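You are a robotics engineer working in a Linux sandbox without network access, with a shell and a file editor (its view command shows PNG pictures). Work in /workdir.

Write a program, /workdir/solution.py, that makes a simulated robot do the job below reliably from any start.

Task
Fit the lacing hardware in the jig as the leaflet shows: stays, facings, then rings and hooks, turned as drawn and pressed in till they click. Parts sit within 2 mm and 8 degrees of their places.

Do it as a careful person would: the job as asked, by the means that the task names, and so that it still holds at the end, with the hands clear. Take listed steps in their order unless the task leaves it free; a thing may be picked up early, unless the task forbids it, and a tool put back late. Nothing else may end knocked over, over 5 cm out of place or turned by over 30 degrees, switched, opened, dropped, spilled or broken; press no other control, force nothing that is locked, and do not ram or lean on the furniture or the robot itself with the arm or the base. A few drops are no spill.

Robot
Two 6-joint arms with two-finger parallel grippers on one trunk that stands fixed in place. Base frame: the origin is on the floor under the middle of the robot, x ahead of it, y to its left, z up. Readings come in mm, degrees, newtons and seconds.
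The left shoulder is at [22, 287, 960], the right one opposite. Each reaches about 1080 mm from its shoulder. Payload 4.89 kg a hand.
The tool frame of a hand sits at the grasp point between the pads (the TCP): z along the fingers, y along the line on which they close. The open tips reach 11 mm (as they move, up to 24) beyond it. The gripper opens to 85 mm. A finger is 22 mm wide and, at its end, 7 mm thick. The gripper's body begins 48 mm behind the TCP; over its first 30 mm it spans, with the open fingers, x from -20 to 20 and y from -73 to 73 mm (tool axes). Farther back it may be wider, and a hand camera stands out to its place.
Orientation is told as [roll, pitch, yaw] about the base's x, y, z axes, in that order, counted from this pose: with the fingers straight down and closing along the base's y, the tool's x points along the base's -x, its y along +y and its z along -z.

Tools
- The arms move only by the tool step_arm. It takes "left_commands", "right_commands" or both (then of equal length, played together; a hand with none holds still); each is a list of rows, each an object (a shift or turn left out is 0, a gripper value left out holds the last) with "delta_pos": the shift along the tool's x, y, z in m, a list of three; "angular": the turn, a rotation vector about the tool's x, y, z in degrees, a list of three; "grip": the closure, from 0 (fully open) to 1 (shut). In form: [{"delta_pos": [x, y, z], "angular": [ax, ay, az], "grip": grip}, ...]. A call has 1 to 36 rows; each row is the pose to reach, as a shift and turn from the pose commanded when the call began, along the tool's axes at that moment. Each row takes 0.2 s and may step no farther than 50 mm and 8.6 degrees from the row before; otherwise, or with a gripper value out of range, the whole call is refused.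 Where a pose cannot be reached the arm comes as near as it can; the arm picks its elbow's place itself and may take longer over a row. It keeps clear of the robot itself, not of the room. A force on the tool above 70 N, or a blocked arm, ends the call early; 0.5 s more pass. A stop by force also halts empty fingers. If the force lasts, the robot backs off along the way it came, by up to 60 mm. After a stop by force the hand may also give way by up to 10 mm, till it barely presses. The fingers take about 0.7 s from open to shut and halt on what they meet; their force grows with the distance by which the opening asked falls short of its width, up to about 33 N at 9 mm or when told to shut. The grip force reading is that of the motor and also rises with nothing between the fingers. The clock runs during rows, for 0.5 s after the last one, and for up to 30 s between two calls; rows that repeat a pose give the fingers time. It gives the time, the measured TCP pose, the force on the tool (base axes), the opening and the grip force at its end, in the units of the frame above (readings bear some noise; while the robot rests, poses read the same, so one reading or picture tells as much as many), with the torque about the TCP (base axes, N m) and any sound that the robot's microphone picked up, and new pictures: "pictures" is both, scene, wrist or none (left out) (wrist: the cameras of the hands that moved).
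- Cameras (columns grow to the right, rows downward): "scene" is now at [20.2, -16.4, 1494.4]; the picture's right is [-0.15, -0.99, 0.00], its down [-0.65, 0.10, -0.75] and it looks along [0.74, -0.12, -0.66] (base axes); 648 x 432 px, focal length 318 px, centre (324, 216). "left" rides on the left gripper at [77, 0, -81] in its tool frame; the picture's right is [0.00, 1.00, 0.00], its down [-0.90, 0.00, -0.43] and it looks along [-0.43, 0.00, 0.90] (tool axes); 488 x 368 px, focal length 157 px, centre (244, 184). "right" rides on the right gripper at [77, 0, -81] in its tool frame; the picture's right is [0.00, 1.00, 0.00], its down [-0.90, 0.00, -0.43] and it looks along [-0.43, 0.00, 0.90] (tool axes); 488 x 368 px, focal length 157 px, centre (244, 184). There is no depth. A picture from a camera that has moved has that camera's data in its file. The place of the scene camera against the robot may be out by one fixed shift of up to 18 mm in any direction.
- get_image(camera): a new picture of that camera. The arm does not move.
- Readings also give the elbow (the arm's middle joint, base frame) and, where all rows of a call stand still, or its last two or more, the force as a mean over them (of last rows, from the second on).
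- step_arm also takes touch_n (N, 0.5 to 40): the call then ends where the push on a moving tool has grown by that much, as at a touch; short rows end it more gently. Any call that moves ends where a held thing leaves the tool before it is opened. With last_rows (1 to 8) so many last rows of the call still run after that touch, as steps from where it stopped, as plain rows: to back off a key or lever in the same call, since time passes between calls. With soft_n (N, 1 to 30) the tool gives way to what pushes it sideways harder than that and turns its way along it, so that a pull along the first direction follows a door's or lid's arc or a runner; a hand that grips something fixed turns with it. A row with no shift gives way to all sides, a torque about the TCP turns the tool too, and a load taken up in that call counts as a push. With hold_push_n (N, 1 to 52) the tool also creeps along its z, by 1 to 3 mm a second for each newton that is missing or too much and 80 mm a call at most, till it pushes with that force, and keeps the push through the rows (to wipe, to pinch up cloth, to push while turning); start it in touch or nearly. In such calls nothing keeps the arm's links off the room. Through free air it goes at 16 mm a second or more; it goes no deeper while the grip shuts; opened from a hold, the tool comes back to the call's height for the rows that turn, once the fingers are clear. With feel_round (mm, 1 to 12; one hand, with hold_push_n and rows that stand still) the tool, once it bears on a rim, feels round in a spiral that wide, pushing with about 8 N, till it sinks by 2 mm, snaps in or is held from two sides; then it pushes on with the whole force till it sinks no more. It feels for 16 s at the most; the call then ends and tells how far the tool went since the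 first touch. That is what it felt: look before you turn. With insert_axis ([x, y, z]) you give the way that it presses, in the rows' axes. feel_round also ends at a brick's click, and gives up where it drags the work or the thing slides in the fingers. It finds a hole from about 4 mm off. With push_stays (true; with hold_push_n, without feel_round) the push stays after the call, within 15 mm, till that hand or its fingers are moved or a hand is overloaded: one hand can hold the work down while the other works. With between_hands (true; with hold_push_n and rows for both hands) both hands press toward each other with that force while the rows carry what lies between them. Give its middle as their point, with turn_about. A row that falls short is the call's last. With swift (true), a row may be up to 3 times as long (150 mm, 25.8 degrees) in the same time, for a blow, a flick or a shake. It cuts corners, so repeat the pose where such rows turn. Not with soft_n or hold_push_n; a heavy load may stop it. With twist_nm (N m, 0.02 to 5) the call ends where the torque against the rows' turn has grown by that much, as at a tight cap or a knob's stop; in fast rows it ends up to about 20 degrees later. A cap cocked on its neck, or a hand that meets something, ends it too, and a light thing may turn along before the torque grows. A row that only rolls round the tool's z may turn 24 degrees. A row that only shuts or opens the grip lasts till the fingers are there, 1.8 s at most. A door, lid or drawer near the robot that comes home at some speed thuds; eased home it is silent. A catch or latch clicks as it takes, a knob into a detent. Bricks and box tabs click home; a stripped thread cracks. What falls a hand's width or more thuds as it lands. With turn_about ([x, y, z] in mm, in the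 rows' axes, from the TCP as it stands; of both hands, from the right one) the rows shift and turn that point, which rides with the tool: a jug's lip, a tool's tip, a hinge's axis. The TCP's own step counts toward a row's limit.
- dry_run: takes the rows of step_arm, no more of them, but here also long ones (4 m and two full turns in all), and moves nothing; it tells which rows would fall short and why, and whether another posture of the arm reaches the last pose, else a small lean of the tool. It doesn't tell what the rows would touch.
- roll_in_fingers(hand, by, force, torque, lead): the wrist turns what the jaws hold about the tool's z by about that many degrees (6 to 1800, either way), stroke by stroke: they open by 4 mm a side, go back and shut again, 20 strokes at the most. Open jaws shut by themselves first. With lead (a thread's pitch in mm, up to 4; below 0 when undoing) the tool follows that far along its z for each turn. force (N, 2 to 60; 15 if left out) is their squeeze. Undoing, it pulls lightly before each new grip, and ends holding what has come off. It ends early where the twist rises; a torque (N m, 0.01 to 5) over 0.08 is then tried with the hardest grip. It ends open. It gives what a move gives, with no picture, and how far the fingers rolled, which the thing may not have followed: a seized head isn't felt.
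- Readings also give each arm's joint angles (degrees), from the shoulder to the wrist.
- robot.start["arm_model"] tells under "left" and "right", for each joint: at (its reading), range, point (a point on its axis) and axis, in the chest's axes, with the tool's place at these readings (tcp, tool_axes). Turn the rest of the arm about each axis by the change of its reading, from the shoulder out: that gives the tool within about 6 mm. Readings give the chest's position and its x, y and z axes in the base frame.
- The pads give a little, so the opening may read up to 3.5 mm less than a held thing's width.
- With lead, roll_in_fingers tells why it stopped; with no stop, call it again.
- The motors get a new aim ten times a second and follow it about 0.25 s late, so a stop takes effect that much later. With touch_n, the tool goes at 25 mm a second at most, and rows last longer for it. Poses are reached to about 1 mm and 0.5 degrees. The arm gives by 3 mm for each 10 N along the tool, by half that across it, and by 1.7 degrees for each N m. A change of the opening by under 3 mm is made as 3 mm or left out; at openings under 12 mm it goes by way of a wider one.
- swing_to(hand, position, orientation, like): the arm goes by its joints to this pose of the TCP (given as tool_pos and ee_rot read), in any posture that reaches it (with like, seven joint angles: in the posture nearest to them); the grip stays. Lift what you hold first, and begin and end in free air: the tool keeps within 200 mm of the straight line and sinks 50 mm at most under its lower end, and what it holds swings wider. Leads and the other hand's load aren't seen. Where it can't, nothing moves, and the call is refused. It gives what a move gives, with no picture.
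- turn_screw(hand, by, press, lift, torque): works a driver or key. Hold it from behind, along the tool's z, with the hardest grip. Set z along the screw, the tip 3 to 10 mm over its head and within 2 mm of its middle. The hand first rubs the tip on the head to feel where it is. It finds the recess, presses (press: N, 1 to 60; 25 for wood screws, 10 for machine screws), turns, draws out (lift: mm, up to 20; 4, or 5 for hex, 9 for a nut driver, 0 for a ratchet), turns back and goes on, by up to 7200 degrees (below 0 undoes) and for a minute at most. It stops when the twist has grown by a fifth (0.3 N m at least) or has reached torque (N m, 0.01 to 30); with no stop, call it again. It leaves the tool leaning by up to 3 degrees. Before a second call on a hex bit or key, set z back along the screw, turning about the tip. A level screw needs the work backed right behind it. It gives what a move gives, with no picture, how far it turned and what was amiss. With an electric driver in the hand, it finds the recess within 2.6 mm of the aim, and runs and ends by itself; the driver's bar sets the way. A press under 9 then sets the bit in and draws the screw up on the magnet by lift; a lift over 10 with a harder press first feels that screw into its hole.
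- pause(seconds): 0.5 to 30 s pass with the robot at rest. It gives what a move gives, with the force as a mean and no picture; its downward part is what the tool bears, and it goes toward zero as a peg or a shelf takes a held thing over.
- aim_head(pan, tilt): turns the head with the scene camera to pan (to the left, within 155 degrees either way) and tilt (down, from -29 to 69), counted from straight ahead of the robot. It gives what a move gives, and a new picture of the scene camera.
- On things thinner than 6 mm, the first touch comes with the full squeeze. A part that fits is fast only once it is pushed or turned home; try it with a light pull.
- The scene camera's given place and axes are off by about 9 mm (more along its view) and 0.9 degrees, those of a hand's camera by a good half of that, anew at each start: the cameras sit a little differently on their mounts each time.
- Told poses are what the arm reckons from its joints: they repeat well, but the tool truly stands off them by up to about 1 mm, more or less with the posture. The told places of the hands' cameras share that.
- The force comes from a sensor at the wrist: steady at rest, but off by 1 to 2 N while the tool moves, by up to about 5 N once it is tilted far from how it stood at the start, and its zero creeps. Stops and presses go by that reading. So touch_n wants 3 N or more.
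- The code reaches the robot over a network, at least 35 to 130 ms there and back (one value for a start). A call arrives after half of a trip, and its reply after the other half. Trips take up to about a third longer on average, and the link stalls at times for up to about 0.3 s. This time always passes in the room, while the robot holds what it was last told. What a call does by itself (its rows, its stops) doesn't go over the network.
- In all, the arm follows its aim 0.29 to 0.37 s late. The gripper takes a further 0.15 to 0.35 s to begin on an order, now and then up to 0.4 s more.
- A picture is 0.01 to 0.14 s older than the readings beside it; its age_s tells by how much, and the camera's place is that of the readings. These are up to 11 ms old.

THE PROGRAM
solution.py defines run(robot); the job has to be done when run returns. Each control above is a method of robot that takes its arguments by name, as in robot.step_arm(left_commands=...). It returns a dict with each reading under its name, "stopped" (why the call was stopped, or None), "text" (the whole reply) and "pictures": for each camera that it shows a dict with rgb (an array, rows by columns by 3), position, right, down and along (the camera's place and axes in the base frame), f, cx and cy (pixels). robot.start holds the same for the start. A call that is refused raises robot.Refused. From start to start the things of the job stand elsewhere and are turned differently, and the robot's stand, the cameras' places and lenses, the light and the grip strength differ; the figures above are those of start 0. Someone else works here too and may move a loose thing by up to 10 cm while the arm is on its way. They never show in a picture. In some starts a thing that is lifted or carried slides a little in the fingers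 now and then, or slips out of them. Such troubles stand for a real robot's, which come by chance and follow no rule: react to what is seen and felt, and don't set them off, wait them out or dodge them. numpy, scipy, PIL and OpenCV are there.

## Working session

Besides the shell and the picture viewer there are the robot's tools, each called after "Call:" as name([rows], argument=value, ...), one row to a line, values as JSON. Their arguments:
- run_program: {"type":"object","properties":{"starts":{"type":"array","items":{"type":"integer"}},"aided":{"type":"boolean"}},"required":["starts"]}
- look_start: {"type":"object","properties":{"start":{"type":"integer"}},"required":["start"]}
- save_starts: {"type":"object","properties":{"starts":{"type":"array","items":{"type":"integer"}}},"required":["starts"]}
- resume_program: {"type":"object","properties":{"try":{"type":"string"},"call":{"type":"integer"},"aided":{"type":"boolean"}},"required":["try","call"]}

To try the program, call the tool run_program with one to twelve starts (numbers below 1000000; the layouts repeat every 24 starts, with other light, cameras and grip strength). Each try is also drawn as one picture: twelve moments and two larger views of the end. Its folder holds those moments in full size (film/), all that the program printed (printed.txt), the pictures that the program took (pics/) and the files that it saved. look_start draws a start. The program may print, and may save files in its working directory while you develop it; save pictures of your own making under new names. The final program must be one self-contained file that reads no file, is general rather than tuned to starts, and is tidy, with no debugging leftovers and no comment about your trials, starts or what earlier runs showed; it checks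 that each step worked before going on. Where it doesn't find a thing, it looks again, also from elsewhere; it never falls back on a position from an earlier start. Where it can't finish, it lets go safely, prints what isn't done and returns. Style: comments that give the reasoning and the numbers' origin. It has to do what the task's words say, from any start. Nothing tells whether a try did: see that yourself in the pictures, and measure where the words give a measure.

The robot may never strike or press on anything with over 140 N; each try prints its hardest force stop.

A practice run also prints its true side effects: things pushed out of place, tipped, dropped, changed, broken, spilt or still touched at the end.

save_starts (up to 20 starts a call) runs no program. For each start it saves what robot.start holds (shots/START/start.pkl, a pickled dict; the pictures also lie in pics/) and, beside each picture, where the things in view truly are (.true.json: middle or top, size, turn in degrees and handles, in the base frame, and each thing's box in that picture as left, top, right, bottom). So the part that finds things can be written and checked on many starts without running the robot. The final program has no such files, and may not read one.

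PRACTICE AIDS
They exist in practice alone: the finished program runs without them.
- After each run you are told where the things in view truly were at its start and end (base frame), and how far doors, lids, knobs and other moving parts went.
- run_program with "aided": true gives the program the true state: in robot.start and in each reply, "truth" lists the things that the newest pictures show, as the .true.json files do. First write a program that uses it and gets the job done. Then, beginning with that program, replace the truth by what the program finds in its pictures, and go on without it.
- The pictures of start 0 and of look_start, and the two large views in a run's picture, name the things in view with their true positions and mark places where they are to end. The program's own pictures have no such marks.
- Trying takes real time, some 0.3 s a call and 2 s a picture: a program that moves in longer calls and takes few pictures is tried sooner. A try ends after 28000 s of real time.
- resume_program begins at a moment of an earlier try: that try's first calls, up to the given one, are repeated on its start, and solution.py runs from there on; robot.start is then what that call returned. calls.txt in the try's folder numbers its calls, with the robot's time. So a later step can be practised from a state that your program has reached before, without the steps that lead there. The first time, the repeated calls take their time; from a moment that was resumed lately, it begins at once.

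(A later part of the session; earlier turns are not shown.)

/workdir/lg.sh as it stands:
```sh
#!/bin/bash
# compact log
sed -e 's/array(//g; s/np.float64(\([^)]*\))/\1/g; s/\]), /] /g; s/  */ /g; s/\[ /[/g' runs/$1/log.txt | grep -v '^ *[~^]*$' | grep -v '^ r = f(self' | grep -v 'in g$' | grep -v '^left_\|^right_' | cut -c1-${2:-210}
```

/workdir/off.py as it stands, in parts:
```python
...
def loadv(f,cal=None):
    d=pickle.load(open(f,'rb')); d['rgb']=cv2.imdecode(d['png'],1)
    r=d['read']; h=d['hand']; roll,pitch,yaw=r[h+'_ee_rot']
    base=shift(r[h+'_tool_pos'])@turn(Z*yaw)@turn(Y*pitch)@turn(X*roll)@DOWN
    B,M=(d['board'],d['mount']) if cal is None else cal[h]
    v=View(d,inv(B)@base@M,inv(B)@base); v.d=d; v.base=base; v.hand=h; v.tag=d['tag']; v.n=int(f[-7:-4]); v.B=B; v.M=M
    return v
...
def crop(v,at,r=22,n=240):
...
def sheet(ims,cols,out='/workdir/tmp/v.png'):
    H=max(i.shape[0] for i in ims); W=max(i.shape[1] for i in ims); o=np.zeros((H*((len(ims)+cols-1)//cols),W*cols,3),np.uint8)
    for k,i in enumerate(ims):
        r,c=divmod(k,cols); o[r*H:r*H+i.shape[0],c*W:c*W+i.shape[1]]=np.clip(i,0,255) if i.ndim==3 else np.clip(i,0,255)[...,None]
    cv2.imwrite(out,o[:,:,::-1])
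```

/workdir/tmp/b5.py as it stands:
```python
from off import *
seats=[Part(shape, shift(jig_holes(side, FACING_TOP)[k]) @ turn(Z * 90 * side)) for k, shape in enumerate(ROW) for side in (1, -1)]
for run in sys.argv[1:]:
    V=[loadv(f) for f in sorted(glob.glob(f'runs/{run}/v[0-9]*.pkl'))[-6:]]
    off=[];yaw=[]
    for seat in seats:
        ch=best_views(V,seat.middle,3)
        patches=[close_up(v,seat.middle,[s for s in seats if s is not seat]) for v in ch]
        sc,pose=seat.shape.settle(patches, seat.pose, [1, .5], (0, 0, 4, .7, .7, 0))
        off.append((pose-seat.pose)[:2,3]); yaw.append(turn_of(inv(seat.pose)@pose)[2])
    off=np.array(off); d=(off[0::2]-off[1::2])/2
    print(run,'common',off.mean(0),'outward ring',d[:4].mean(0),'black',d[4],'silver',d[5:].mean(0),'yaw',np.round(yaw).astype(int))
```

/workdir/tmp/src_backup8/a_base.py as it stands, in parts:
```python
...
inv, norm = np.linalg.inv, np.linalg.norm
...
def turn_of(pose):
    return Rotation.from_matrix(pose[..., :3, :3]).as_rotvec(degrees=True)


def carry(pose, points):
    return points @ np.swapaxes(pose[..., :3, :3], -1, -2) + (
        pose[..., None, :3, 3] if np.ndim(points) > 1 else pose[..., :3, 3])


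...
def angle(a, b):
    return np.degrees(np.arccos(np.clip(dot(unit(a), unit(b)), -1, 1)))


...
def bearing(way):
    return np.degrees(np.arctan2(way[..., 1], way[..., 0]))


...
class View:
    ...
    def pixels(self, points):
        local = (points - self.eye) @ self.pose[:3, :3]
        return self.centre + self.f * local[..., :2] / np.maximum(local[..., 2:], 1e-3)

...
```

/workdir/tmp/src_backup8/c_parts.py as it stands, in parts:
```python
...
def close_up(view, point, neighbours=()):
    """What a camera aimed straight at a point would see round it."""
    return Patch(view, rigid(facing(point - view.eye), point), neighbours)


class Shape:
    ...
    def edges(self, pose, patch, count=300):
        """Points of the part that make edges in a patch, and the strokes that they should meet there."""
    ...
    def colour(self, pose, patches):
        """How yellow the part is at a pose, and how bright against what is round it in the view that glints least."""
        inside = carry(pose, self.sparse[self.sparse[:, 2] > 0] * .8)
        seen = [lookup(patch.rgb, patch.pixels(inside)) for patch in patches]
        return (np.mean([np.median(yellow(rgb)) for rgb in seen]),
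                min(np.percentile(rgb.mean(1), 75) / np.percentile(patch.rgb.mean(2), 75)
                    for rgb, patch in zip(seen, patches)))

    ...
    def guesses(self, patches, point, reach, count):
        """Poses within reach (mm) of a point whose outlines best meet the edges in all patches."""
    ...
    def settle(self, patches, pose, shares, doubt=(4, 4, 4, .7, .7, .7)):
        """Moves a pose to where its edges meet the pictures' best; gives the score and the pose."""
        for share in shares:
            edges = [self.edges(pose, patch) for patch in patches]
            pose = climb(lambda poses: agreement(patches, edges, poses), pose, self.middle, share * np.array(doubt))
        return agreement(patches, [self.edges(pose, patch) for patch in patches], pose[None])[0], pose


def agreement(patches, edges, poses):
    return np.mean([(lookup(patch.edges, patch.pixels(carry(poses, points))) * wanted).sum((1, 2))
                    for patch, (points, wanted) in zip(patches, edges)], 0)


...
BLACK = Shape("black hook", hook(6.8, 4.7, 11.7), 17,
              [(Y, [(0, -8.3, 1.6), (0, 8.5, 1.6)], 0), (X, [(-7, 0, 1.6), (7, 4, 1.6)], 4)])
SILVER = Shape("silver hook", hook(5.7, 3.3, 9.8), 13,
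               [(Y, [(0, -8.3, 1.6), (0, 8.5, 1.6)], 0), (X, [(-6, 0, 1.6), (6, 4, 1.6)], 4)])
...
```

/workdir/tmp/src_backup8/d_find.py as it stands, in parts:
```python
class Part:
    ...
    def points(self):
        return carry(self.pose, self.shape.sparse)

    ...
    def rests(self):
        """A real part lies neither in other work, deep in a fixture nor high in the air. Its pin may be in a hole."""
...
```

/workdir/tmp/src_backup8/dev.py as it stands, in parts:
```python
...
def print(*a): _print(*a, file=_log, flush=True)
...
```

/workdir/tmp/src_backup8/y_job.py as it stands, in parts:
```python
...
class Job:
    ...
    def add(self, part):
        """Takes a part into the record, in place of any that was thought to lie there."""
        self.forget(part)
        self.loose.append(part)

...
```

```bash
cd /workdir && cat > tmp/v1.py <<'E'
from off import *
run=sys.argv[1]; at=np.array(eval(sys.argv[2]),float); groups=eval(sys.argv[3])
ims=[]
for g in groups:
    vs=[loadv(f'/workdir/runs/{run}/v{n:03d}.pkl') for n in g]
    patches=[close_up(v,at,[]) for v in vs]
    best=None
    for shape in (SILVER,BLACK):
        fits = [shape.settle(patches, pose, [1.5]) for pose in shape.guesses(patches, at, 10, 8)]
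        fits = [shape.settle(patches, pose, [1, .5]) for _, pose in sorted(fits, key=first)[4:]]
        for s,p in sorted(fits,key=first)[::-1]:
            P=Part(shape,p); print(g,shape.name,round(s,1),P.middle,round(bearing(p[:3,0])),round(angle(p[:3,2],Z)),P.rests(),np.array(shape.colour(p,patches)))
            if best is None: best=P
    for v in vs:
        im,to=crop(v,at,28,300); print(v.n,norm(v.eye-at),angle(v.eye-at,Z),v.pixels(at))
        ims.append(im)
    for v in vs:
        im,to=crop(v,at,28,300)
        for q in to(best.points[::2]): cv2.circle(im,tuple(np.rint(q).astype(int).tolist()),1,(255,0,0),-1)
        ims.append(im)
sheet(ims,6)
E
PYTHONPATH=$PYTHONPATH:. python3 tmp/v1.py 032_start48 "(115.8,-215,9.3)" "[(192,193,194),(249,250,251),(323,324,325)]"
```

```text
(192, 193, 194) silver hook 9.9 [ 115.96 -214.48    8.23] -45 111 True [-0.03  0.4 ]
(192, 193, 194) silver hook 8.7 [ 109.98 -216.64    7.46] -1 161 False [-0.04  0.36]
(192, 193, 194) silver hook 8.6 [ 109.84 -216.72    7.35] -7 161 False [-0.04  0.37]
(192, 193, 194) silver hook 8.0 [ 111.67 -217.71    4.54] 179 138 False [-0.04  0.36]
(192, 193, 194) black hook 7.3 [ 116.84 -214.39    3.65] -73 142 False [-0.04  0.47]
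(192, 193, 194) black hook 7.2 [ 114.22 -214.65    3.84] 178 154 False [-0.04  0.43]
(192, 193, 194) black hook 6.8 [ 111.1  -217.07    7.32] -8 153 False [-0.04  0.39]
(192, 193, 194) black hook 6.8 [ 116.65 -218.38    3.19] -175 119 False [-0.03  0.53]
192 113.59798289925327 13.293030849950085 [306.36  89.51]
193 94.33270871670645 50.172745522864716 [180.51 144.76]
194 94.78489402822676 50.84868547128071 [304.96 145.65]
(249, 250, 251) silver hook 10.8 [ 115.7  -214.33    8.78] -47 114 True [-0.04  0.51]
(249, 250, 251) silver hook 6.9 [ 116.77 -219.25    5.27] -53 158 False [-0.04  0.42]
(249, 250, 251) silver hook 6.8 [ 116.81 -219.54    5.74] -55 156 False [-0.04  0.42]
(249, 250, 251) silver hook 5.5 [ 111.75 -215.37    2.91] -86 167 False [-0.03  0.44]
(249, 250, 251) black hook 7.3 [ 116.4  -216.42    3.15] -28 155 False [-0.04  0.44]
(249, 250, 251) black hook 7.2 [ 110.8  -214.56   -1.4 ] -110 3 False [-0.04  0.46]
(249, 250, 251) black hook 6.8 [ 116.47 -217.38    3.03] -118 147 False [-0.04  0.44]
(249, 250, 251) black hook 6.7 [ 114.13 -212.91    0.22] 129 81 False [-0.04  0.43]
249 81.11054101218575 38.38851000717856 [184.69 117.38]
250 92.55376410091131 33.107699867760154 [228.13 105.61]
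251 86.97855328778304 26.063724150175677 [259.51  80.57]
(323, 324, 325) silver hook 11.8 [ 115.77 -214.7     8.78] -48 113 True [-0.04  0.51]
(323, 324, 325) silver hook 7.7 [ 115.79 -217.91   -0.09] -50 15 False [-0.04  0.41]
(323, 324, 325) silver hook 7.3 [ 116.69 -217.      4.2 ] -43 161 False [-0.04  0.42]
(323, 324, 325) silver hook 6.2 [ 116.84 -219.61    4.77] -63 144 False [-0.04  0.43]
(323, 324, 325) black hook 8.3 [ 116.86 -216.74    2.73] -30 155 False [-0.04  0.44]
(323, 324, 325) black hook 8.0 [ 116.48 -217.58    2.81] 142 162 False [-0.04  0.46]
(323, 324, 325) black hook 7.6 [ 116.96 -217.42    2.67] -116 150 False [-0.04  0.44]
(323, 324, 325) black hook 6.4 [ 116.31 -217.18    2.76] 64 168 False [-0.04  0.45]
323 81.71821662563188 38.47245734072322 [182.8  116.85]
324 92.77573678539397 32.8163649502826 [228.87 105.21]
325 87.1969936952955 25.877381111448262 [259.03  80.09]
```

View /workdir/tmp/v.png

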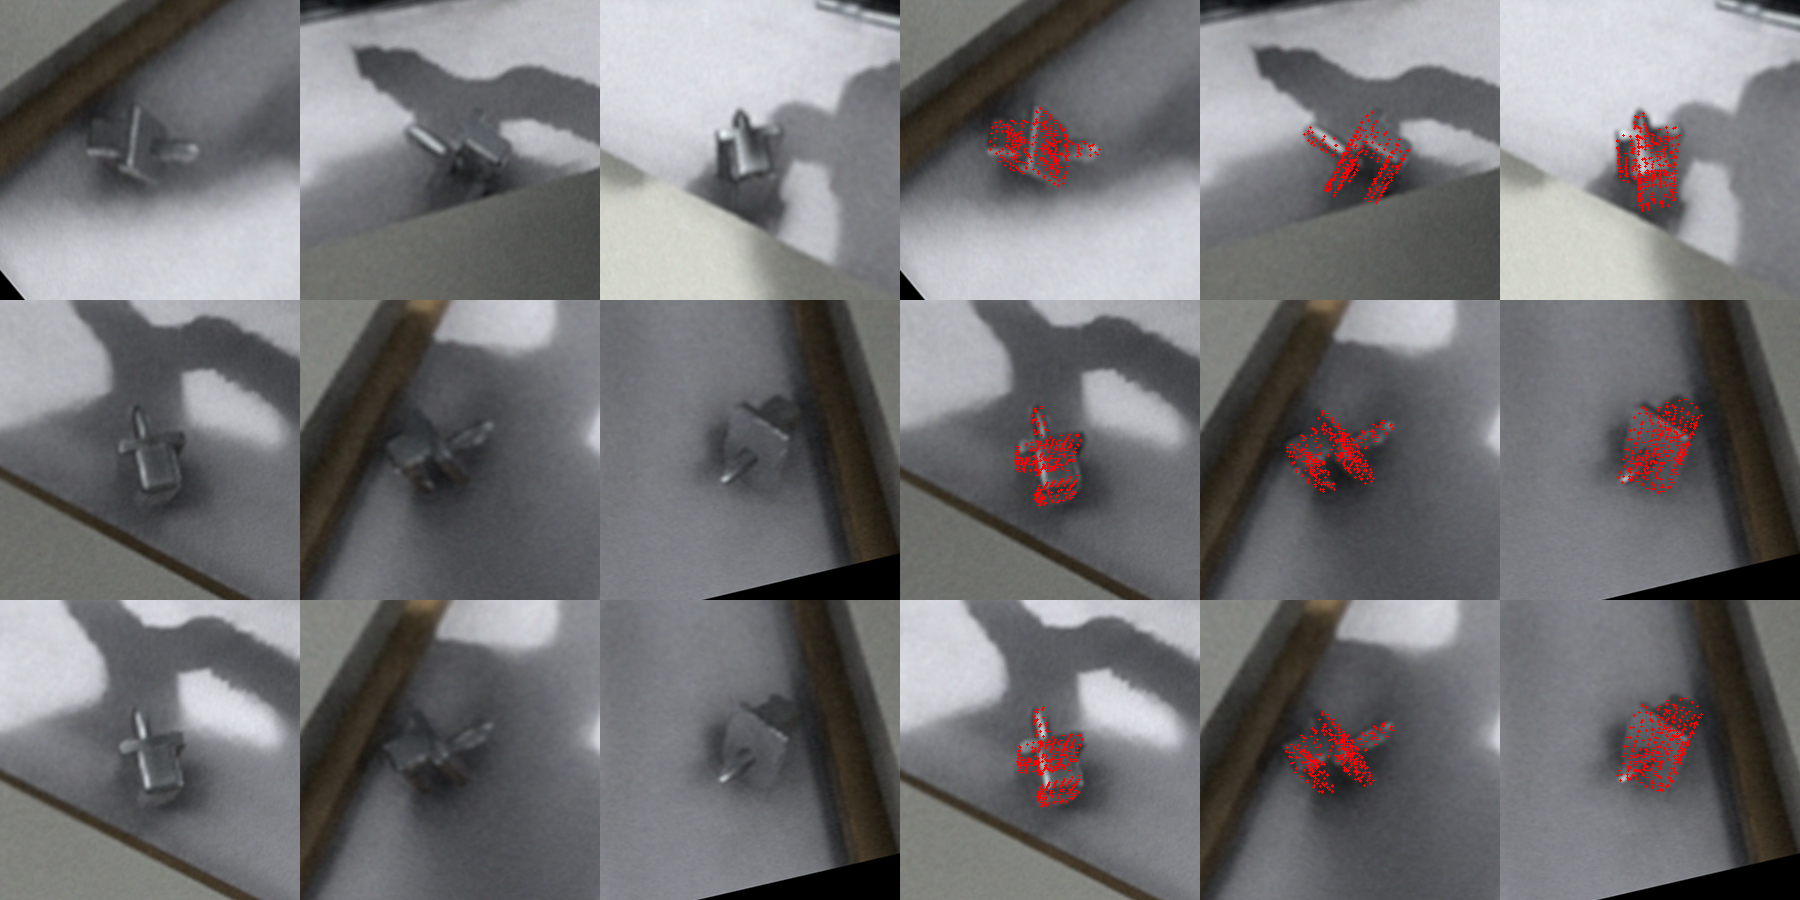

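```bash
cd /workdir && cat > tmp/n3.py <<'E'
from off import *
import re,os
out=[]
logs=sorted(glob.glob('/workdir/runs/02[4-9]_*/log.txt')+glob.glob('/workdir/runs/032_*/log.txt'))
part=int(sys.argv[1])
for f in logs[part::2]:
    run=f.split('/')[-2]
    if run=='032_start55': continue
    n0=0
    for l in open(f):
        m=re.match(r'\[\d+ v(\d+) c\d+\] inspect \[([^\]]*)\] -> None \((\d), [^\[]*\) (.*)',l)
        if not m: continue
        n=int(m[1]); at=np.array(m[2].split(),float); tr=m[4]
        try: vs=[loadv(f'/workdir/runs/{run}/v{k:03d}.pkl') for k in (n-2,n-1,n)]
        except Exception as e: continue
        # any true part near, from the truth of these views
        near=set()
        for v in vs:
            for o in v.d['read'].get('truth') or []:
                p=carry(inv(v.B),np.array(o['centre'],float))
                if ('hook' in o['name'] or 'ring' in o['name']) and norm(p-at)<25: near.add((o['name'][:3],int(norm(p-at)/3)*3))
        patches=[close_up(v,at,[]) for v in vs]
        shape=SILVER
        fits = [shape.settle(patches, pose, [1.5]) for pose in shape.guesses(patches, at, 10, 8)]
        fits = [shape.settle(patches, pose, [1, .5]) for _, pose in sorted(fits, key=first)[4:]]
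        ok=[(s,p) for s,p in fits if Part(shape,p).rests()]
        if not ok: print(run,n,at,'none rests',round(max(s for s,p in fits),1),near,flush=True); continue
        s,p=max(ok,key=first); riv=max([r for r,o in fits if norm(turn_of(inv(p)@o))>30]+[1])
        each=[round(float(agreement([q],[shape.edges(p,q)],p[None])[0]),1) for q in patches]
        print(run,n,at,'score',round(s,1),'lead',round(s/riv,2),each,np.array(shape.colour(p,patches)),Part(shape,p).middle,near,flush=True)
E
export PYTHONPATH=$PYTHONPATH:.; export OMP_NUM_THREADS=1; (timeout 550 python3 tmp/n3.py 0 > tmp/n3a.txt & timeout 550 python3 tmp/n3.py 1 > tmp/n3b.txt; wait); cat tmp/n3a.txt tmp/n3b.txt | wc -l; cat tmp/n3a.txt tmp/n3b.txt | grep -c 'none rests'; cat tmp/n3a.txt tmp/n3b.txt | grep score | awk '{for(i=1;i<=NF;i++) if($i=="score") print $(i+1), $0}' | sort -rn | cut -d' ' -f2- | tr -s ' ' | head -70
```

```text
182
84
029_start32 142 [ -69.2 -166.8 21.4] score 19.9 lead 1.45 [18.8, 21.3, 19.6] [0.01 0.73] [ -58.47 -169.73 25.55] {('sil', 9)}
026_start29 252 [ 2. -324. 6.] score 16.5 lead 1.26 [15.5, 14.2, 19.8] [-0. 0.17] [ 11.66 -314.57 8.36] set()
026_start28 103 [ -72. -201. 33.4] score 16.1 lead 16.12 [20.5, 9.7, 18.1] [0.65 0.44] [ -58.7 -207.86 27.27] {('bra', 21)}
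029_start34 110 [ -27. -237. 27.8] score 13.4 lead 13.38 [15.7, 14.0, 10.3] [0.01 0.46] [ -26.07 -237.68 27.65] {('sil', 0)}
029_start31 50 [-104. -78. 6.] score 13.1 lead 0.97 [9.7, 12.9, 16.6] [0.43 0.36] [-106.94 -71.79 6.76] {('bra', 12)}
029_start28 245 [ -30.9 -261.3 33.4] score 13.1 lead 0.89 [8.4, 19.2, 11.8] [0.69 0.24] [ -29.11 -262.56 36.27] {('bra', 6)}
026_start28 343 [ -71.4 -165.2 21.8] score 13.1 lead 1.08 [9.6, 16.0, 13.6] [0.07 0.38] [ -60.78 -169.36 27.29] {('sil', 12)}
026_start35 99 [ -27. -237. 33.5] score 12.9 lead 0.56 [20.6, 4.2, 13.8] [0.57 0.46] [ -36.52 -231.41 32.45] {('bra', 15)}
029_start31 173 [-74. 116. 19.] score 12.8 lead 1.02 [20.0, 19.3, -0.9] [0.14 0.49] [-66.38 121.88 19.71] set()
029_start32 240 [ -72. -114. 19.] score 12.7 lead 1.03 [13.5, 10.4, 14.2] [0.17 0.49] [ -72.8 -105.9 25.95] set()
029_start29 273 [-136. -314. 6.] score 12.6 lead 1.15 [7.4, 15.7, 14.7] [0.14 0.07] [-137.39 -307.85 -4.04] set()
032_start48 269 [ -94. -148. 14.] score 12.4 lead 0.98 [8.9, 13.0, 15.4] [0.21 0.44] [ -96.82 -157.82 14.09] set()
032_start57 182 [ 110.7 -302.3 6.4] score 12.1 lead 1.14 [14.2, 14.0, 8.1] [0. 0.55] [ 110.52 -302.11 6.36] {('sil', 0)}
026_start28 168 [ -27. -237. 33.4] score 12.1 lead 1.15 [13.5, 10.2, 12.5] [0.64 0.36] [ -17.15 -237.41 25.57] {('bra', 18)}
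029_start31 287 [-78. 120. 19.] score 11.9 lead 0.95 [11.6, 11.8, 12.2] [0.16 0.42] [-80.17 108.62 18.25] set()
029_start32 166 [ -67.8 -240.3 23.4] score 11.7 lead 1.36 [15.7, 2.9, 16.4] [-0. 0.29] [ -56.3 -244.28 26.16] {('sil', 12)}
029_start31 284 [ 104. -134. 6.] score 11.7 lead 1.18 [11.1, 11.7, 12.3] [-0.07 0.7 ] [ 110.63 -120.35 6.76] {('sil', 15)}
029_start28 259 [ 69. -202.4 16.8] score 11.7 lead 1.02 [12.5, 22.7, 0.0] [0.46 0.58] [ 63.91 -201.32 19.27] {('bra', 0)}
029_start29 254 [ 110. -298. 6.] score 11.6 lead 11.63 [12.2, 16.0, 6.7] [-0. 0.29] [ 114.3 -294. 5.86] {('sil', 6)}
029_start28 372 [ -27. -237. 32.2] score 11.3 lead 1.16 [7.7, 12.9, 13.2] [0.55 0.36] [ -35.79 -231.75 26.39] {('bra', 15)}
029_start29 276 [ 92. -290. 25.] score 11.2 lead 1.1 [16.9, 6.7, 9.9] [0.29 0.26] [ 84.7 -296.53 20.13] set()
032_start54 195 [ -69.1 -273.6 21.1] score 11.0 lead 1.0 [9.2, 4.6, 19.1] [-0.01 0.28] [ -58.68 -273.65 26.32] {('sil', 12)}
029_start29 270 [ 2. -324. 6.] score 11.0 lead 1.13 [12.5, 11.3, 9.3] [-0. 0.2] [ 12.81 -319.06 9.28] {('bla', 12)}
029_start31 154 [-138. -188. 6.] score 10.8 lead 1.07 [11.1, 12.0, 9.4] [0.05 0.12] [-141.67 -188.83 3.01] set()
026_start28 226 [ -70.3 -237.5 22.9] score 10.8 lead 1.08 [19.6, 4.1, 8.8] [0.06 0.23] [ -60.19 -240.83 27.31] {('bla', 15)}
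029_start31 202 [-82. -40. 14.] score 10.7 lead 1.03 [7.7, 14.8, 9.6] [0.21 0.31] [-83.16 -48.65 14.44] set()
029_start31 308 [-138. -186. 6.] score 10.6 lead 1.0 [8.4, 14.3, 9.0] [0.02 0.14] [-141.94 -197.62 4.55] set()
029_start31 266 [-138. -198. 6.] score 10.6 lead 1.08 [10.4, 9.1, 12.4] [0.07 0.11] [-137.9 -191.55 -2.92] set()
029_start31 208 [104. 38. 6.] score 10.6 lead 1.09 [13.0, 7.7, 11.1] [-0.08 0.41] [109.47 41.45 4.46] {('sil', 15)}
026_start29 234 [ 96. -290. 14.] score 10.5 lead 1.01 [13.2, 6.9, 11.2] [0.01 0.26] [ 101.37 -294.98 6.72] {('sil', 18)}
029_start31 272 [-136. -316. 6.] score 10.3 lead 1.1 [9.7, 8.4, 12.9] [-0.05 0.11] [-142.37 -317.71 1.19] set()
026_start29 243 [-138. -188. 6.] score 10.3 lead 1.09 [5.6, 15.1, 10.3] [0.01 0.2 ] [-135.36 -198.87 9.78] set()
026_start29 237 [-138. -312. 6.] score 10.3 lead 0.95 [9.9, 9.4, 11.5] [0.2 0.08] [-141.98 -311.08 1.74] set()
026_start31 243 [-136. -190. 6.] score 10.2 lead 1.09 [8.4, 12.3, 9.8] [0.06 0.2 ] [-140.69 -187.9 1.54] set()
032_start48 194 [ 115.8 -214.7 9.3] score 10.1 lead 1.15 [9.7, 7.8, 12.9] [-0.03 0.4 ] [ 115.89 -214.49 8.17] {('sil', 0)}
029_start29 291 [-138. -188. 6.] score 10.1 lead 0.86 [10.3, 8.1, 11.8] [-0.12 0.15] [-139.2 -179.01 11.69] set()
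032_start48 272 [-136. -188. 6.] score 10.0 lead 1.03 [12.5, 6.3, 11.2] [0.17 0.2 ] [-141.55 -178.84 3.1 ] set()
029_start32 237 [-136. -56. 6.] score 9.9 lead 1.16 [8.9, 3.7, 17.1] [-0.03 0.2 ] [-143.86 -51.22 6.37] set()
032_start59 185 [ -70.4 -165.8 20.7] score 9.8 lead 1.01 [8.7, 9.2, 11.4] [0.14 0.86] [ -71.46 -160.79 27.82] {('sil', 12)}
032_start50 167 [ -10.2 -149.4 27. ] score 9.8 lead 1.08 [4.7, 11.7, 13.1] [0.28 0.63] [ -15.3 -141.75 23.02] set()
026_start31 258 [ 0. 92. 34.] score 9.7 lead 1.03 [10.5, 5.2, 13.3] [0.24 0.53] [ 6.51 85.43 41.18] set()
029_start29 257 [180. -26. 6.] score 9.6 lead 1.05 [10.3, 6.8, 11.8] [0.01 0.59] [186.14 -20.22 9.87] set()
032_start48 325 [ 108. -222. 6.] score 9.5 lead 1.08 [5.6, 11.9, 11.0] [0.1 0.35] [ 104.02 -221.87 18.29] {('sil', 9)}
029_start31 275 [98. 56. 14.] score 9.4 lead 0.97 [8.9, 9.1, 10.3] [-0.08 0.54] [105. 63.03 10.26] {('sil', 18)}
026_start29 163 [ -2. -72. 34.] score 9.3 lead 1.04 [11.2, 10.1, 6.6] [-0.02 0.37] [-12.72 -70.21 31.74] set()
029_start31 214 [-98. -40. 14.] score 9.2 lead 1.18 [11.0, 5.1, 11.6] [0.11 0.69] [-93.81 -41.41 22.59] set()
029_start28 74 [ 22.7 -241.7 19.4] score 9.2 lead 1.25 [14.0, 5.5, 8.0] [0.65 0.26] [ 17.79 -236.1 29.22] {('bra', 12)}
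029_start29 155 [ 98. -300. 14.] score 9.1 lead 0.94 [14.8, 4.0, 8.3] [0.01 0.23] [ 102.28 -292.6 11.81] {('sil', 18)}
026_start29 258 [-104. -82. 6.] score 9.0 lead 1.01 [6.4, 14.8, 5.8] [0. 0.19] [-108.59 -82.86 12.98] set()
032_start57 101 [ -27. -201. 32.3] score 8.9 lead 0.97 [4.9, 12.5, 9.1] [0.44 0.45] [ -30.41 -193.19 27.38] {('bra', 15)}
032_start49 217 [ -70. -200.3 23.4] score 8.9 lead 1.26 [11.2, 10.0, 5.6] [0.08 0.87] [ -63.23 -194.81 28.84] {('sil', 15)}
026_start26 128 [ -69.1 -237.6 21.3] score 8.9 lead 1.08 [5.2, 13.3, 8.0] [-0.04 0.45] [ -58.74 -237.98 24.4 ] {('sil', 15)}
032_start48 251 [ 108. -222. 6.] score 8.7 lead 1.09 [7.6, 6.1, 12.3] [0.02 0.35] [ 105.41 -222.22 13.46] set()
026_start31 255 [-136. -54. 6.] score 8.6 lead 1.07 [10.2, 7.8, 7.6] [-0.17 0.16] [-141.07 -58.01 2.39] set()
032_start48 263 [-2. 82. 34.] score 8.5 lead 1.01 [7.5, 8.6, 9.3] [-0.03 0.54] [-5.97 76.04 34.86] {('bra', 21)}
029_start29 279 [ 26. -76. 34.] score 8.5 lead 1.02 [8.7, 7.8, 9.0] [0.07 0.47] [ 19.5 -74.58 43.2 ] set()
029_start29 164 [ -2. -72. 34.] score 8.5 lead 1.04 [7.3, 7.1, 11.1] [-0.02 0.31] [ 5.42 -71.61 35.03] set()
032_start48 316 [ 0. 92. 34.] score 8.4 lead 0.82 [8.0, 7.1, 10.0] [-0.02 1.01] [-3.55 84.46 33.42] set()
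029_start34 210 [ 41.6 -155. 25.5] score 8.4 lead 0.92 [4.7, 12.7, 7.7] [0.03 0.6 ] [ 49.89 -151.26 22.8 ] set()
032_start56 175 [ -71.5 -201.1 21.2] score 8.2 lead 1.13 [3.1, 6.5, 15.0] [0.06 0.44] [ -77.42 -199.96 28.99] set()
029_start32 147 [ -69. -238. 21.4] score 8.2 lead 1.12 [6.2, 14.9, 3.6] [-0. 0.34] [ -59.83 -241.36 27.1 ] {('sil', 15)}
032_start48 359 [ 0.9 -87.7 36.2] score 8.1 lead 1.03 [8.4, 6.8, 9.0] [-0.05 0.42] [ 1.33 -84.21 38.74] set()
026_start29 151 [180. -10. 6.] score 8.1 lead 1.03 [7.9, 8.2, 8.3] [0.01 0.64] [183.71 -10.64 13.14] set()
029_start31 302 [-98. 178. 14.] score 8.0 lead 0.97 [6.3, 11.0, 6.7] [-0.08 1.06] [-101.42 181.52 16.73] set()
029_start31 166 [-136. -54. 6.] score 8.0 lead 1.01 [9.8, 6.5, 7.7] [-0.14 0.16] [-140.99 -47.84 2.99] set()
029_start29 109 [-106.8 -0.4 5.2] score 8.0 lead 0.99 [8.4, 10.6, 5.1] [0. 0.96] [-108.5 -9.23 3.4 ] set()
029_start29 149 [178. -8. 6.] score 7.9 lead 0.93 [8.6, 7.7, 7.5] [0.01 0.65] [182.47 -9.43 13.73] set()
029_start35 173 [ -70. -201.7 20.7] score 7.8 lead 0.83 [5.4, 6.7, 11.3] [-0.02 0.3 ] [ -65.82 -203.56 29.17] {('sil', 15)}
026_start29 255 [ 0. -100. 34.] score 7.8 lead 1.1 [5.6, 13.6, 4.3] [0.18 0.55] [ -0.18 -106.42 41.04] set()
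029_start31 296 [ -2. -98. 34.] score 7.7 lead 1.07 [4.2, 11.1, 7.9] [-0.1 0.26] [ -0.09 -104.28 39.29] set()
```

```bash
cd /workdir && for d in runs/02[4-9]_* runs/032_*; do r=$(basename $d); [ -f $d/log.txt ] || continue; echo "$r carries $(grep -c 'DO carry_strip' $d/log.txt) miss $(grep -c '^MISS' $d/log.txt) $(awk '/SEAT 0/{exit} /trying/{printf "%s; ", substr($0,15,40)}' $d/log.txt)"; done; grep -h '^MISS' runs/02[4-9]_*/log.txt runs/032_*/log.txt | cut -c1-150
```

```text
024_start2 carries 0 miss 0 
025_start8 carries 2 miss 0 the right arm finds no clear way; 
026_start25 carries 4 miss 1 
026_start26 carries 4 miss 0 
026_start27 carries 8 miss 0 something slipped out of the right hand; something slipped out of the right hand; the near stay is not to be found; the near stay is not to be found; the near stay is not to be found; the near stay is not to be found; 
026_start28 carries 4 miss 0 
026_start29 carries 4 miss 0 
026_start31 carries 4 miss 2 
026_start32 carries 4 miss 1 
026_start34 carries 4 miss 1 
026_start35 carries 4 miss 0 
027_start34 carries 0 miss 1 
028_start34 carries 0 miss 0 something slipped out of the right hand; something slipped out of the right hand; 
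029_start25 carries 4 miss 2 
029_start26 carries 4 miss 0 
029_start27 carries 5 miss 0 the fingers shut on 0.0 mm, not 28.1; 
029_start28 carries 4 miss 4 
029_start29 carries 4 miss 0 
029_start31 carries 4 miss 0 
029_start32 carries 4 miss 0 
029_start34 carries 4 miss 0 
029_start35 carries 4 miss 0 
032_start48 carries 6 miss 2 something slipped out of the right hand; the fingers shut on 8.3 mm, not 28.8; something slipped out of the right hand; 
032_start49 carries 8 miss 6 something slipped out of the left hand; something slipped out of the left hand; 
032_start50 carries 4 miss 5 
032_start52 carries 4 miss 0 
032_start53 carries 4 miss 0 
032_start54 carries 4 miss 0 
032_start55 carries 4 miss 0 the right camera's pictures do not agree; 
032_start56 carries 4 miss 0 
032_start57 carries 5 miss 0 
032_start59 carries 4 miss 1 
MISS left [ -78.9 -161.1   48.8] [ -78.2 -161.5   43.1] [ 0.2 -0.1  0.1] [780.1 101.9  90.  -92. ] [29.8, 66.6, 0.0, 35.0, 101.9, 90.1, -91.9]
MISS right [24.  85.2 70.3] [23.8 84.5 75.3] [ 0.2 -0.3 -0.6] [746.1 106.2  90.1 115.5] [25.7, 58.0, 0.0, 48.8, 107.2, 89.8, 116.1]
MISS right [-24.5  37.   70.8] [-23.7  36.8  75.4] [-0.1  0.2 -0.2] [678.9 115.5  89.9 -66.4] [24.0, 47.9, 0.0, 68.2, 116.3, 89.7, -66.2]
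MISS left [-402.2  398.7  363. ] [-401.6  401.6  360.1] [ 0.1 -0.3  0.3] [473.4  89.8  90.  -30.2] [-29.7, -19.5, 0.0, 108.8, 89.1, 90.2, -29.4]
MISS right [22.  61.7 70.7] [24.2 60.6 75.2] [-0.1  0.1 -0.3] [664.  117.3  90.  112.1] [22.5, 46.0, 0.0, 71.7, 117.7, 90.0, 112.6]
MISS right [-252.3 -414.8  358.4] [-251.7 -410.   360.3] [ 0.4  0.  -0. ] [473.4  89.8  90.  -30.2] [-31.2, -19.5, 0.0, 109.5, 89.9, 89.6, -31.2]
MISS left [35.8 84.5 53.7] [35.7 84.5 53.6] [-0.6  0.8  4.5] [758.9 105.5  90.   11.7] [11.7, 61.3, 0.0, 45.0, 107.2, 89.5, 16.1]
MISS left [33.1 85.8 70.9] [35.7 84.6 75.6] [ 0.2 -0.6  0.1] [762.  103.2  90.   11.7] [11.8, 61.0, 0.0, 42.6, 103.0, 90.1, 11.8]
MISS right [ -66.3 -118.2   69.8] [ -68.  -117.2   73.8] [-0.6  1.   0.4] [ 618.9  100.    62.5 -157. ] [3.1, 41.7, 0.0, 81.0, 99.2, 61.7, -158.2]
MISS right [-34.9  82.8  54.1] [-34.6  82.7  53.9] [ 1.8 -0.3  1.7] [693.8 115.5  90.   27.6] [26.9, 51.1, 0.0, 64.9, 116.6, 88.2, 25.3]
MISS right [-30.   80.4  72.4] [-34.6  82.7  75.9] [0.1 0.7 0.1] [697.2 113.2  90.   27.6] [27.2, 50.5, 0.0, 63.2, 114.5, 90.2, 27.3]
MISS right [-36.2  82.7  49.2] [-36.9  83.4  49.3] [-0.1 -4.6 -2.5] [ 692.2  116.    90.  -152.5] [28.2, 50.3, 0.0, 68.4, 122.8, 92.2, -149.5]
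MISS right [38.9 17.5 58.8] [33.6 17.2 49.2] [-0.9 -0.5 -0.1] [665.8 119.3  86.1 -78.4] [13.2, 48.1, 0.0, 70.1, 118.9, 86.8, -78.0]
MISS right [38.9 17.3 61.3] [33.6 17.2 49.2] [-0.4 -0.9 -0.5] [665.8 119.3  86.1 -78.4] [13.2, 48.2, 0.0, 69.3, 117.7, 87.1, -77.7]
MISS left [24.9 83.9 63.1] [25.5 84.  75.1] [-0.4  0.1 -0.1] [752.3 105.5  89.9 -78.5] [11.9, 59.9, 0.0, 46.2, 106.1, 89.8, -78.6]
MISS left [36.2 59.8 64.5] [37.2 59.9 76.4] [ 0.3 -0.3 -0. ] [773.3 101.   89.8  13. ] [13.4, 63.8, 0.0, 38.0, 101.6, 90.0, 13.1]
MISS right [-36.7  59.7  65.4] [-36.4  59.8  77.1] [ 0.1  0.2 -0.1] [794.   95.7  90.   26.3] [26.1, 68.4, 0.0, 28.9, 97.7, 90.1, 26.4]
MISS left [37.  35.3 65. ] [37.2 35.  76.2] [-0.   0.  -0.1] [ 783.6   98.5   90.  -165.4] [14.9, 66.0, 0.0, 33.7, 99.7, 90.0, -165.6]
MISS right [-36.5  35.7  64.8] [-35.8  35.8  76.9] [-0.3 -0.1  0. ] [780.9  99.2  89.8  24.7] [24.7, 65.5, 0.0, 34.7, 100.1, 90.1, 24.8]
MISS left [36.8 11.8 64.1] [36.8 11.9 76.1] [0.  0.  0.1] [ 792.4   96.2   89.9 -163.7] [16.4, 68.4, 0.0, 29.0, 97.4, 89.9, -163.6]
MISS left [-37.2  84.2  66.5] [-36.5  83.4  76. ] [0.  0.3 0. ] [537.8 129.   90.   11.6] [11.6, 31.7, 0.0, 98.6, 130.8, 90.1, 11.6]
MISS left [-149.9 -357.2   54. ] [-151.8 -356.5   58.8] [-0.8 -0.   0.4] [ 648.3  142.2   58.2 -142.1] [38.0, 52.1, 0.0, 74.2, 141.5, 58.9, -141.9]
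MISS left [-36.7  36.   66.4] [-36.4  35.9  75.9] [0.1 0.2 0. ] [ 557.8  127.6   89.9 -164.2] [15.7, 34.1, 0.0, 94.3, 128.6, 89.8, -164.2]
MISS right [36.8 12.3 64.1] [37.4 12.5 75.2] [ 0.1  0.1 -0. ] [ 733.3  108.1   90.  -151.3] [28.6, 56.3, 0.0, 52.9, 109.1, 90.0, -151.3]
MISS right [-36.3  12.2  64.2] [-35.3  12.8  75.4] [ 0.1 -0.2  0. ] [676.8 115.8  89.9  31.1] [31.2, 48.1, 0.0, 68.8, 116.8, 89.8, 31.1]
MISS right [32.3 28.5 73. ] [34.9 33.6 78.5] [-0.2  0.1  1.1] [754.4 104.7  89.9  24.9] [25.2, 58.6, 0.0, 47.1, 106.0, 90.0, 23.7]
```

```bash
cd /workdir && for r in 49 50 52 53 54 56 57 59; do echo "== $r"; ./lg.sh 032_start$r 150 | grep 'trying\|FAULT\|doubt\|pop\|SURVEY\|PRESSED\|square\|DO push\|no c' | cut -c1-90; done; PYTHONPATH=$PYTHONPATH:. python3 tmp/b5.py 032_start49 032_start50 032_start52 032_start53 032_start54 032_start56 032_start57 032_start59 2>&1 | tail -40
```

```text
== 49
[176 v39 c42] SURVEY 16 rin [-66. -273. 18.2] yaw -90 t0 HOLE; rin [-20.8 -164.8 18.2] yaw
trying again: something slipped out of the left hand
trying again: something slipped out of the left hand
[798 v107 c242] PRESSED 30 True
[962 v115 c296] PRESSED 30 True
[1083 v121 c334] PRESSED 30 True
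[1221 v129 c375] PRESSED 30 True
[1284 v134 c396] PRESSED 5 False
[1344 v138 c419] PRESSED 30 True
[1494 v146 c470] PRESSED 30 True
[2235 v192 c703] PRESSED 5 False
trying again: the fingers shut on 0.0 mm, not 16.8
[2561 v238 c805] PRESSED 5 False
trying again: something slipped out of the right hand
[3383 v307 c1075] FAULTS 16 []
== 50
[135 v36 c39] SURVEY 16 rin [-20.9 -236.9 18.2] yaw -89 t0 HOLE; rin [-20.9 -273. 18.2] ya
[468 v66 c146] PRESSED 30 True
[671 v76 c211] PRESSED 5 False
[739 v80 c235] PRESSED 30 True
[867 v86 c275] PRESSED 30 True
[1116 v112 c353] PRESSED 30 True
[1725 v145 c552] PRESSED 5 False
trying again: something slipped out of the right hand
trying again: something slipped out of the right hand
[2215 v222 c698] SURVEY 16 sil [147.1 -148.6 10.2] yaw -62 t177
[2358 v234 c743] FAULTS 16 []
== 52
[134 v36 c40] SURVEY 16 rin [-20.9 -164.8 18.2] yaw -89 t0 HOLE; rin [-66.1 -272.9 18.2] y
trying again: something slipped out of the right hand
trying again: something slipped out of the right hand
trying again: the fingers shut on 0.0 mm, not 11.8
[1778 v175 c585] PRESSED 5 False
trying again: something slipped out of the right hand
[2309 v215 c762] PRESSED 5 False
[2409 v227 c800] FAULTS 16 []
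== 53
[176 v38 c42] SURVEY 16 rin [-65.9 -272.9 18.2] yaw -89 t0 HOLE; rin [-112.1 -213.2 4. ] y
[1598 v128 c516] DO push right pick 20 cost 5
[1725 v135 c553] PRESSED 5 False
[2218 v178 c709] FAULTS 16 []
== 54
[133 v36 c39] SURVEY 16 rin [-66.4 -164.7 18.2] yaw -90 t0 HOLE; rin [-21.2 -273. 18.2] ya
trying again: something slipped out of the left hand
[1053 v99 c333] PRESSED 5 False
trying again: the fingers shut on 14.5 mm, not 16.8
trying again: something slipped out of the right hand
trying again: something slipped out of the right hand
trying again: something slipped out of the left hand
trying again: something slipped out of the right hand
trying again: the fingers shut on 14.5 mm, not 16.8
[2467 v239 c791] DO push right pick 0 cost 49.4
trying again: something slipped out of the right hand
[2849 v274 c907] FAULTS 16 []
== 56
[172 v38 c41] SURVEY 16 rin [-20.3 -237.2 18.2] yaw -91 t0 HOLE; rin [-65.3 -201. 18.2] ya
[1100 v97 c346] PRESSED 5 False
[1628 v125 c519] PRESSED 5 False
[1745 v131 c555] PRESSED 5 False
[2608 v225 c824] SURVEY 16 sil [156.8 -175.5 6.8] yaw -162 t110
[2794 v241 c884] FAULTS 16 []
== 57
[134 v36 c39] SURVEY 16 rin [-65.9 -273. 18.2] yaw -89 t0 HOLE; rin [-20.5 -237.2 18.2] ya
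[770 v86 c239] PRESSED 5 False
trying again: something slipped out of the right hand
trying again: something slipped out of the right hand
trying again: something slipped out of the right hand
trying again: something slipped out of the right hand
[1931 v176 c623] PRESSED 5 False
[2276 v225 c722] SURVEY 16 sil [110.7 -302.2 6.3] yaw -172 t110
trying again: something slipped out of the right hand
[2441 v246 c785] FAULTS 16 []
== 59
[171 v38 c41] SURVEY 16 rin [-107.6 -201.7 7.1] yaw -74 t9; rin [96.4 -32.8 7.6] yaw 116 t
trying again: something slipped out of the right hand
[935 v96 c292] DO square right pick 0 width 28.7 kind 1 cost 46.8 opening 36.7 lean 0
trying again: something slipped out of the right hand
trying again: something slipped out of the right hand
[2528 v216 c820] FAULTS 16 []
032_start49 common [0.59 0.44] outward ring [0.19 0.06] black [0.3  0.09] silver [0.34 0.04] yaw [ 0  1  0 -2  0  0  1  1  1 -1  0  0  0  0  1  0]
032_start50 common [0.46 0.29] outward ring [ 0.41 -0.19] black [ 0.29 -0.08] silver [ 0.2  -0.14] yaw [ 0 -1  0 -1  0  0 -1  0  0 -1  0 -2  0  0  0 -3]
032_start52 common [ 0.06 -0.04] outward ring [ 0.02 -0.09] black [ 0.18 -0.13] silver [ 0.17 -0.11] yaw [ 0  0 -1 -3  2  0  1 -3  1 -1 -1  1  0  0 -1  0]
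032_start53 common [0.14 0.52] outward ring [ 0.1 -0.1] black [-0.07 -0.08] silver [-0.01 -0.02] yaw [ 0  0  0 -2  0 -3  1 -1  0  0  0  1  0  0  0 -1]
032_start54 common [1.85 0.09] outward ring [0.03 0.09] black [-0.03  0.29] silver [0.09 0.21] yaw [-1 -1 -1  1 -1  0  0  1 -1  0 -1  1 -1  0 -1 -2]
032_start56 common [0.08 0.51] outward ring [ 0.37 -0.06] black [ 0.18 -0.1 ] silver [ 0.26 -0.02] yaw [ 1  0  0 -1  0 -1  0  0  0  0  0  0 -1  0  0  0]
032_start57 common [0.74 0.31] outward ring [ 0.47 -0.08] black [0.35 0.02] silver [ 0.38 -0.03] yaw [ 0  0  0  0  1 -1  0  0  0  0  0 -1 -1  0  2  0]
032_start59 common [ 0.15 -0.12] outward ring [ 0.3  -0.01] black [ 0.27 -0.03] silver [ 0.24 -0.02] yaw [ 0  0  0  0  0 -1  1 -1 -1 -2  0  0  0  1  1  0]
```

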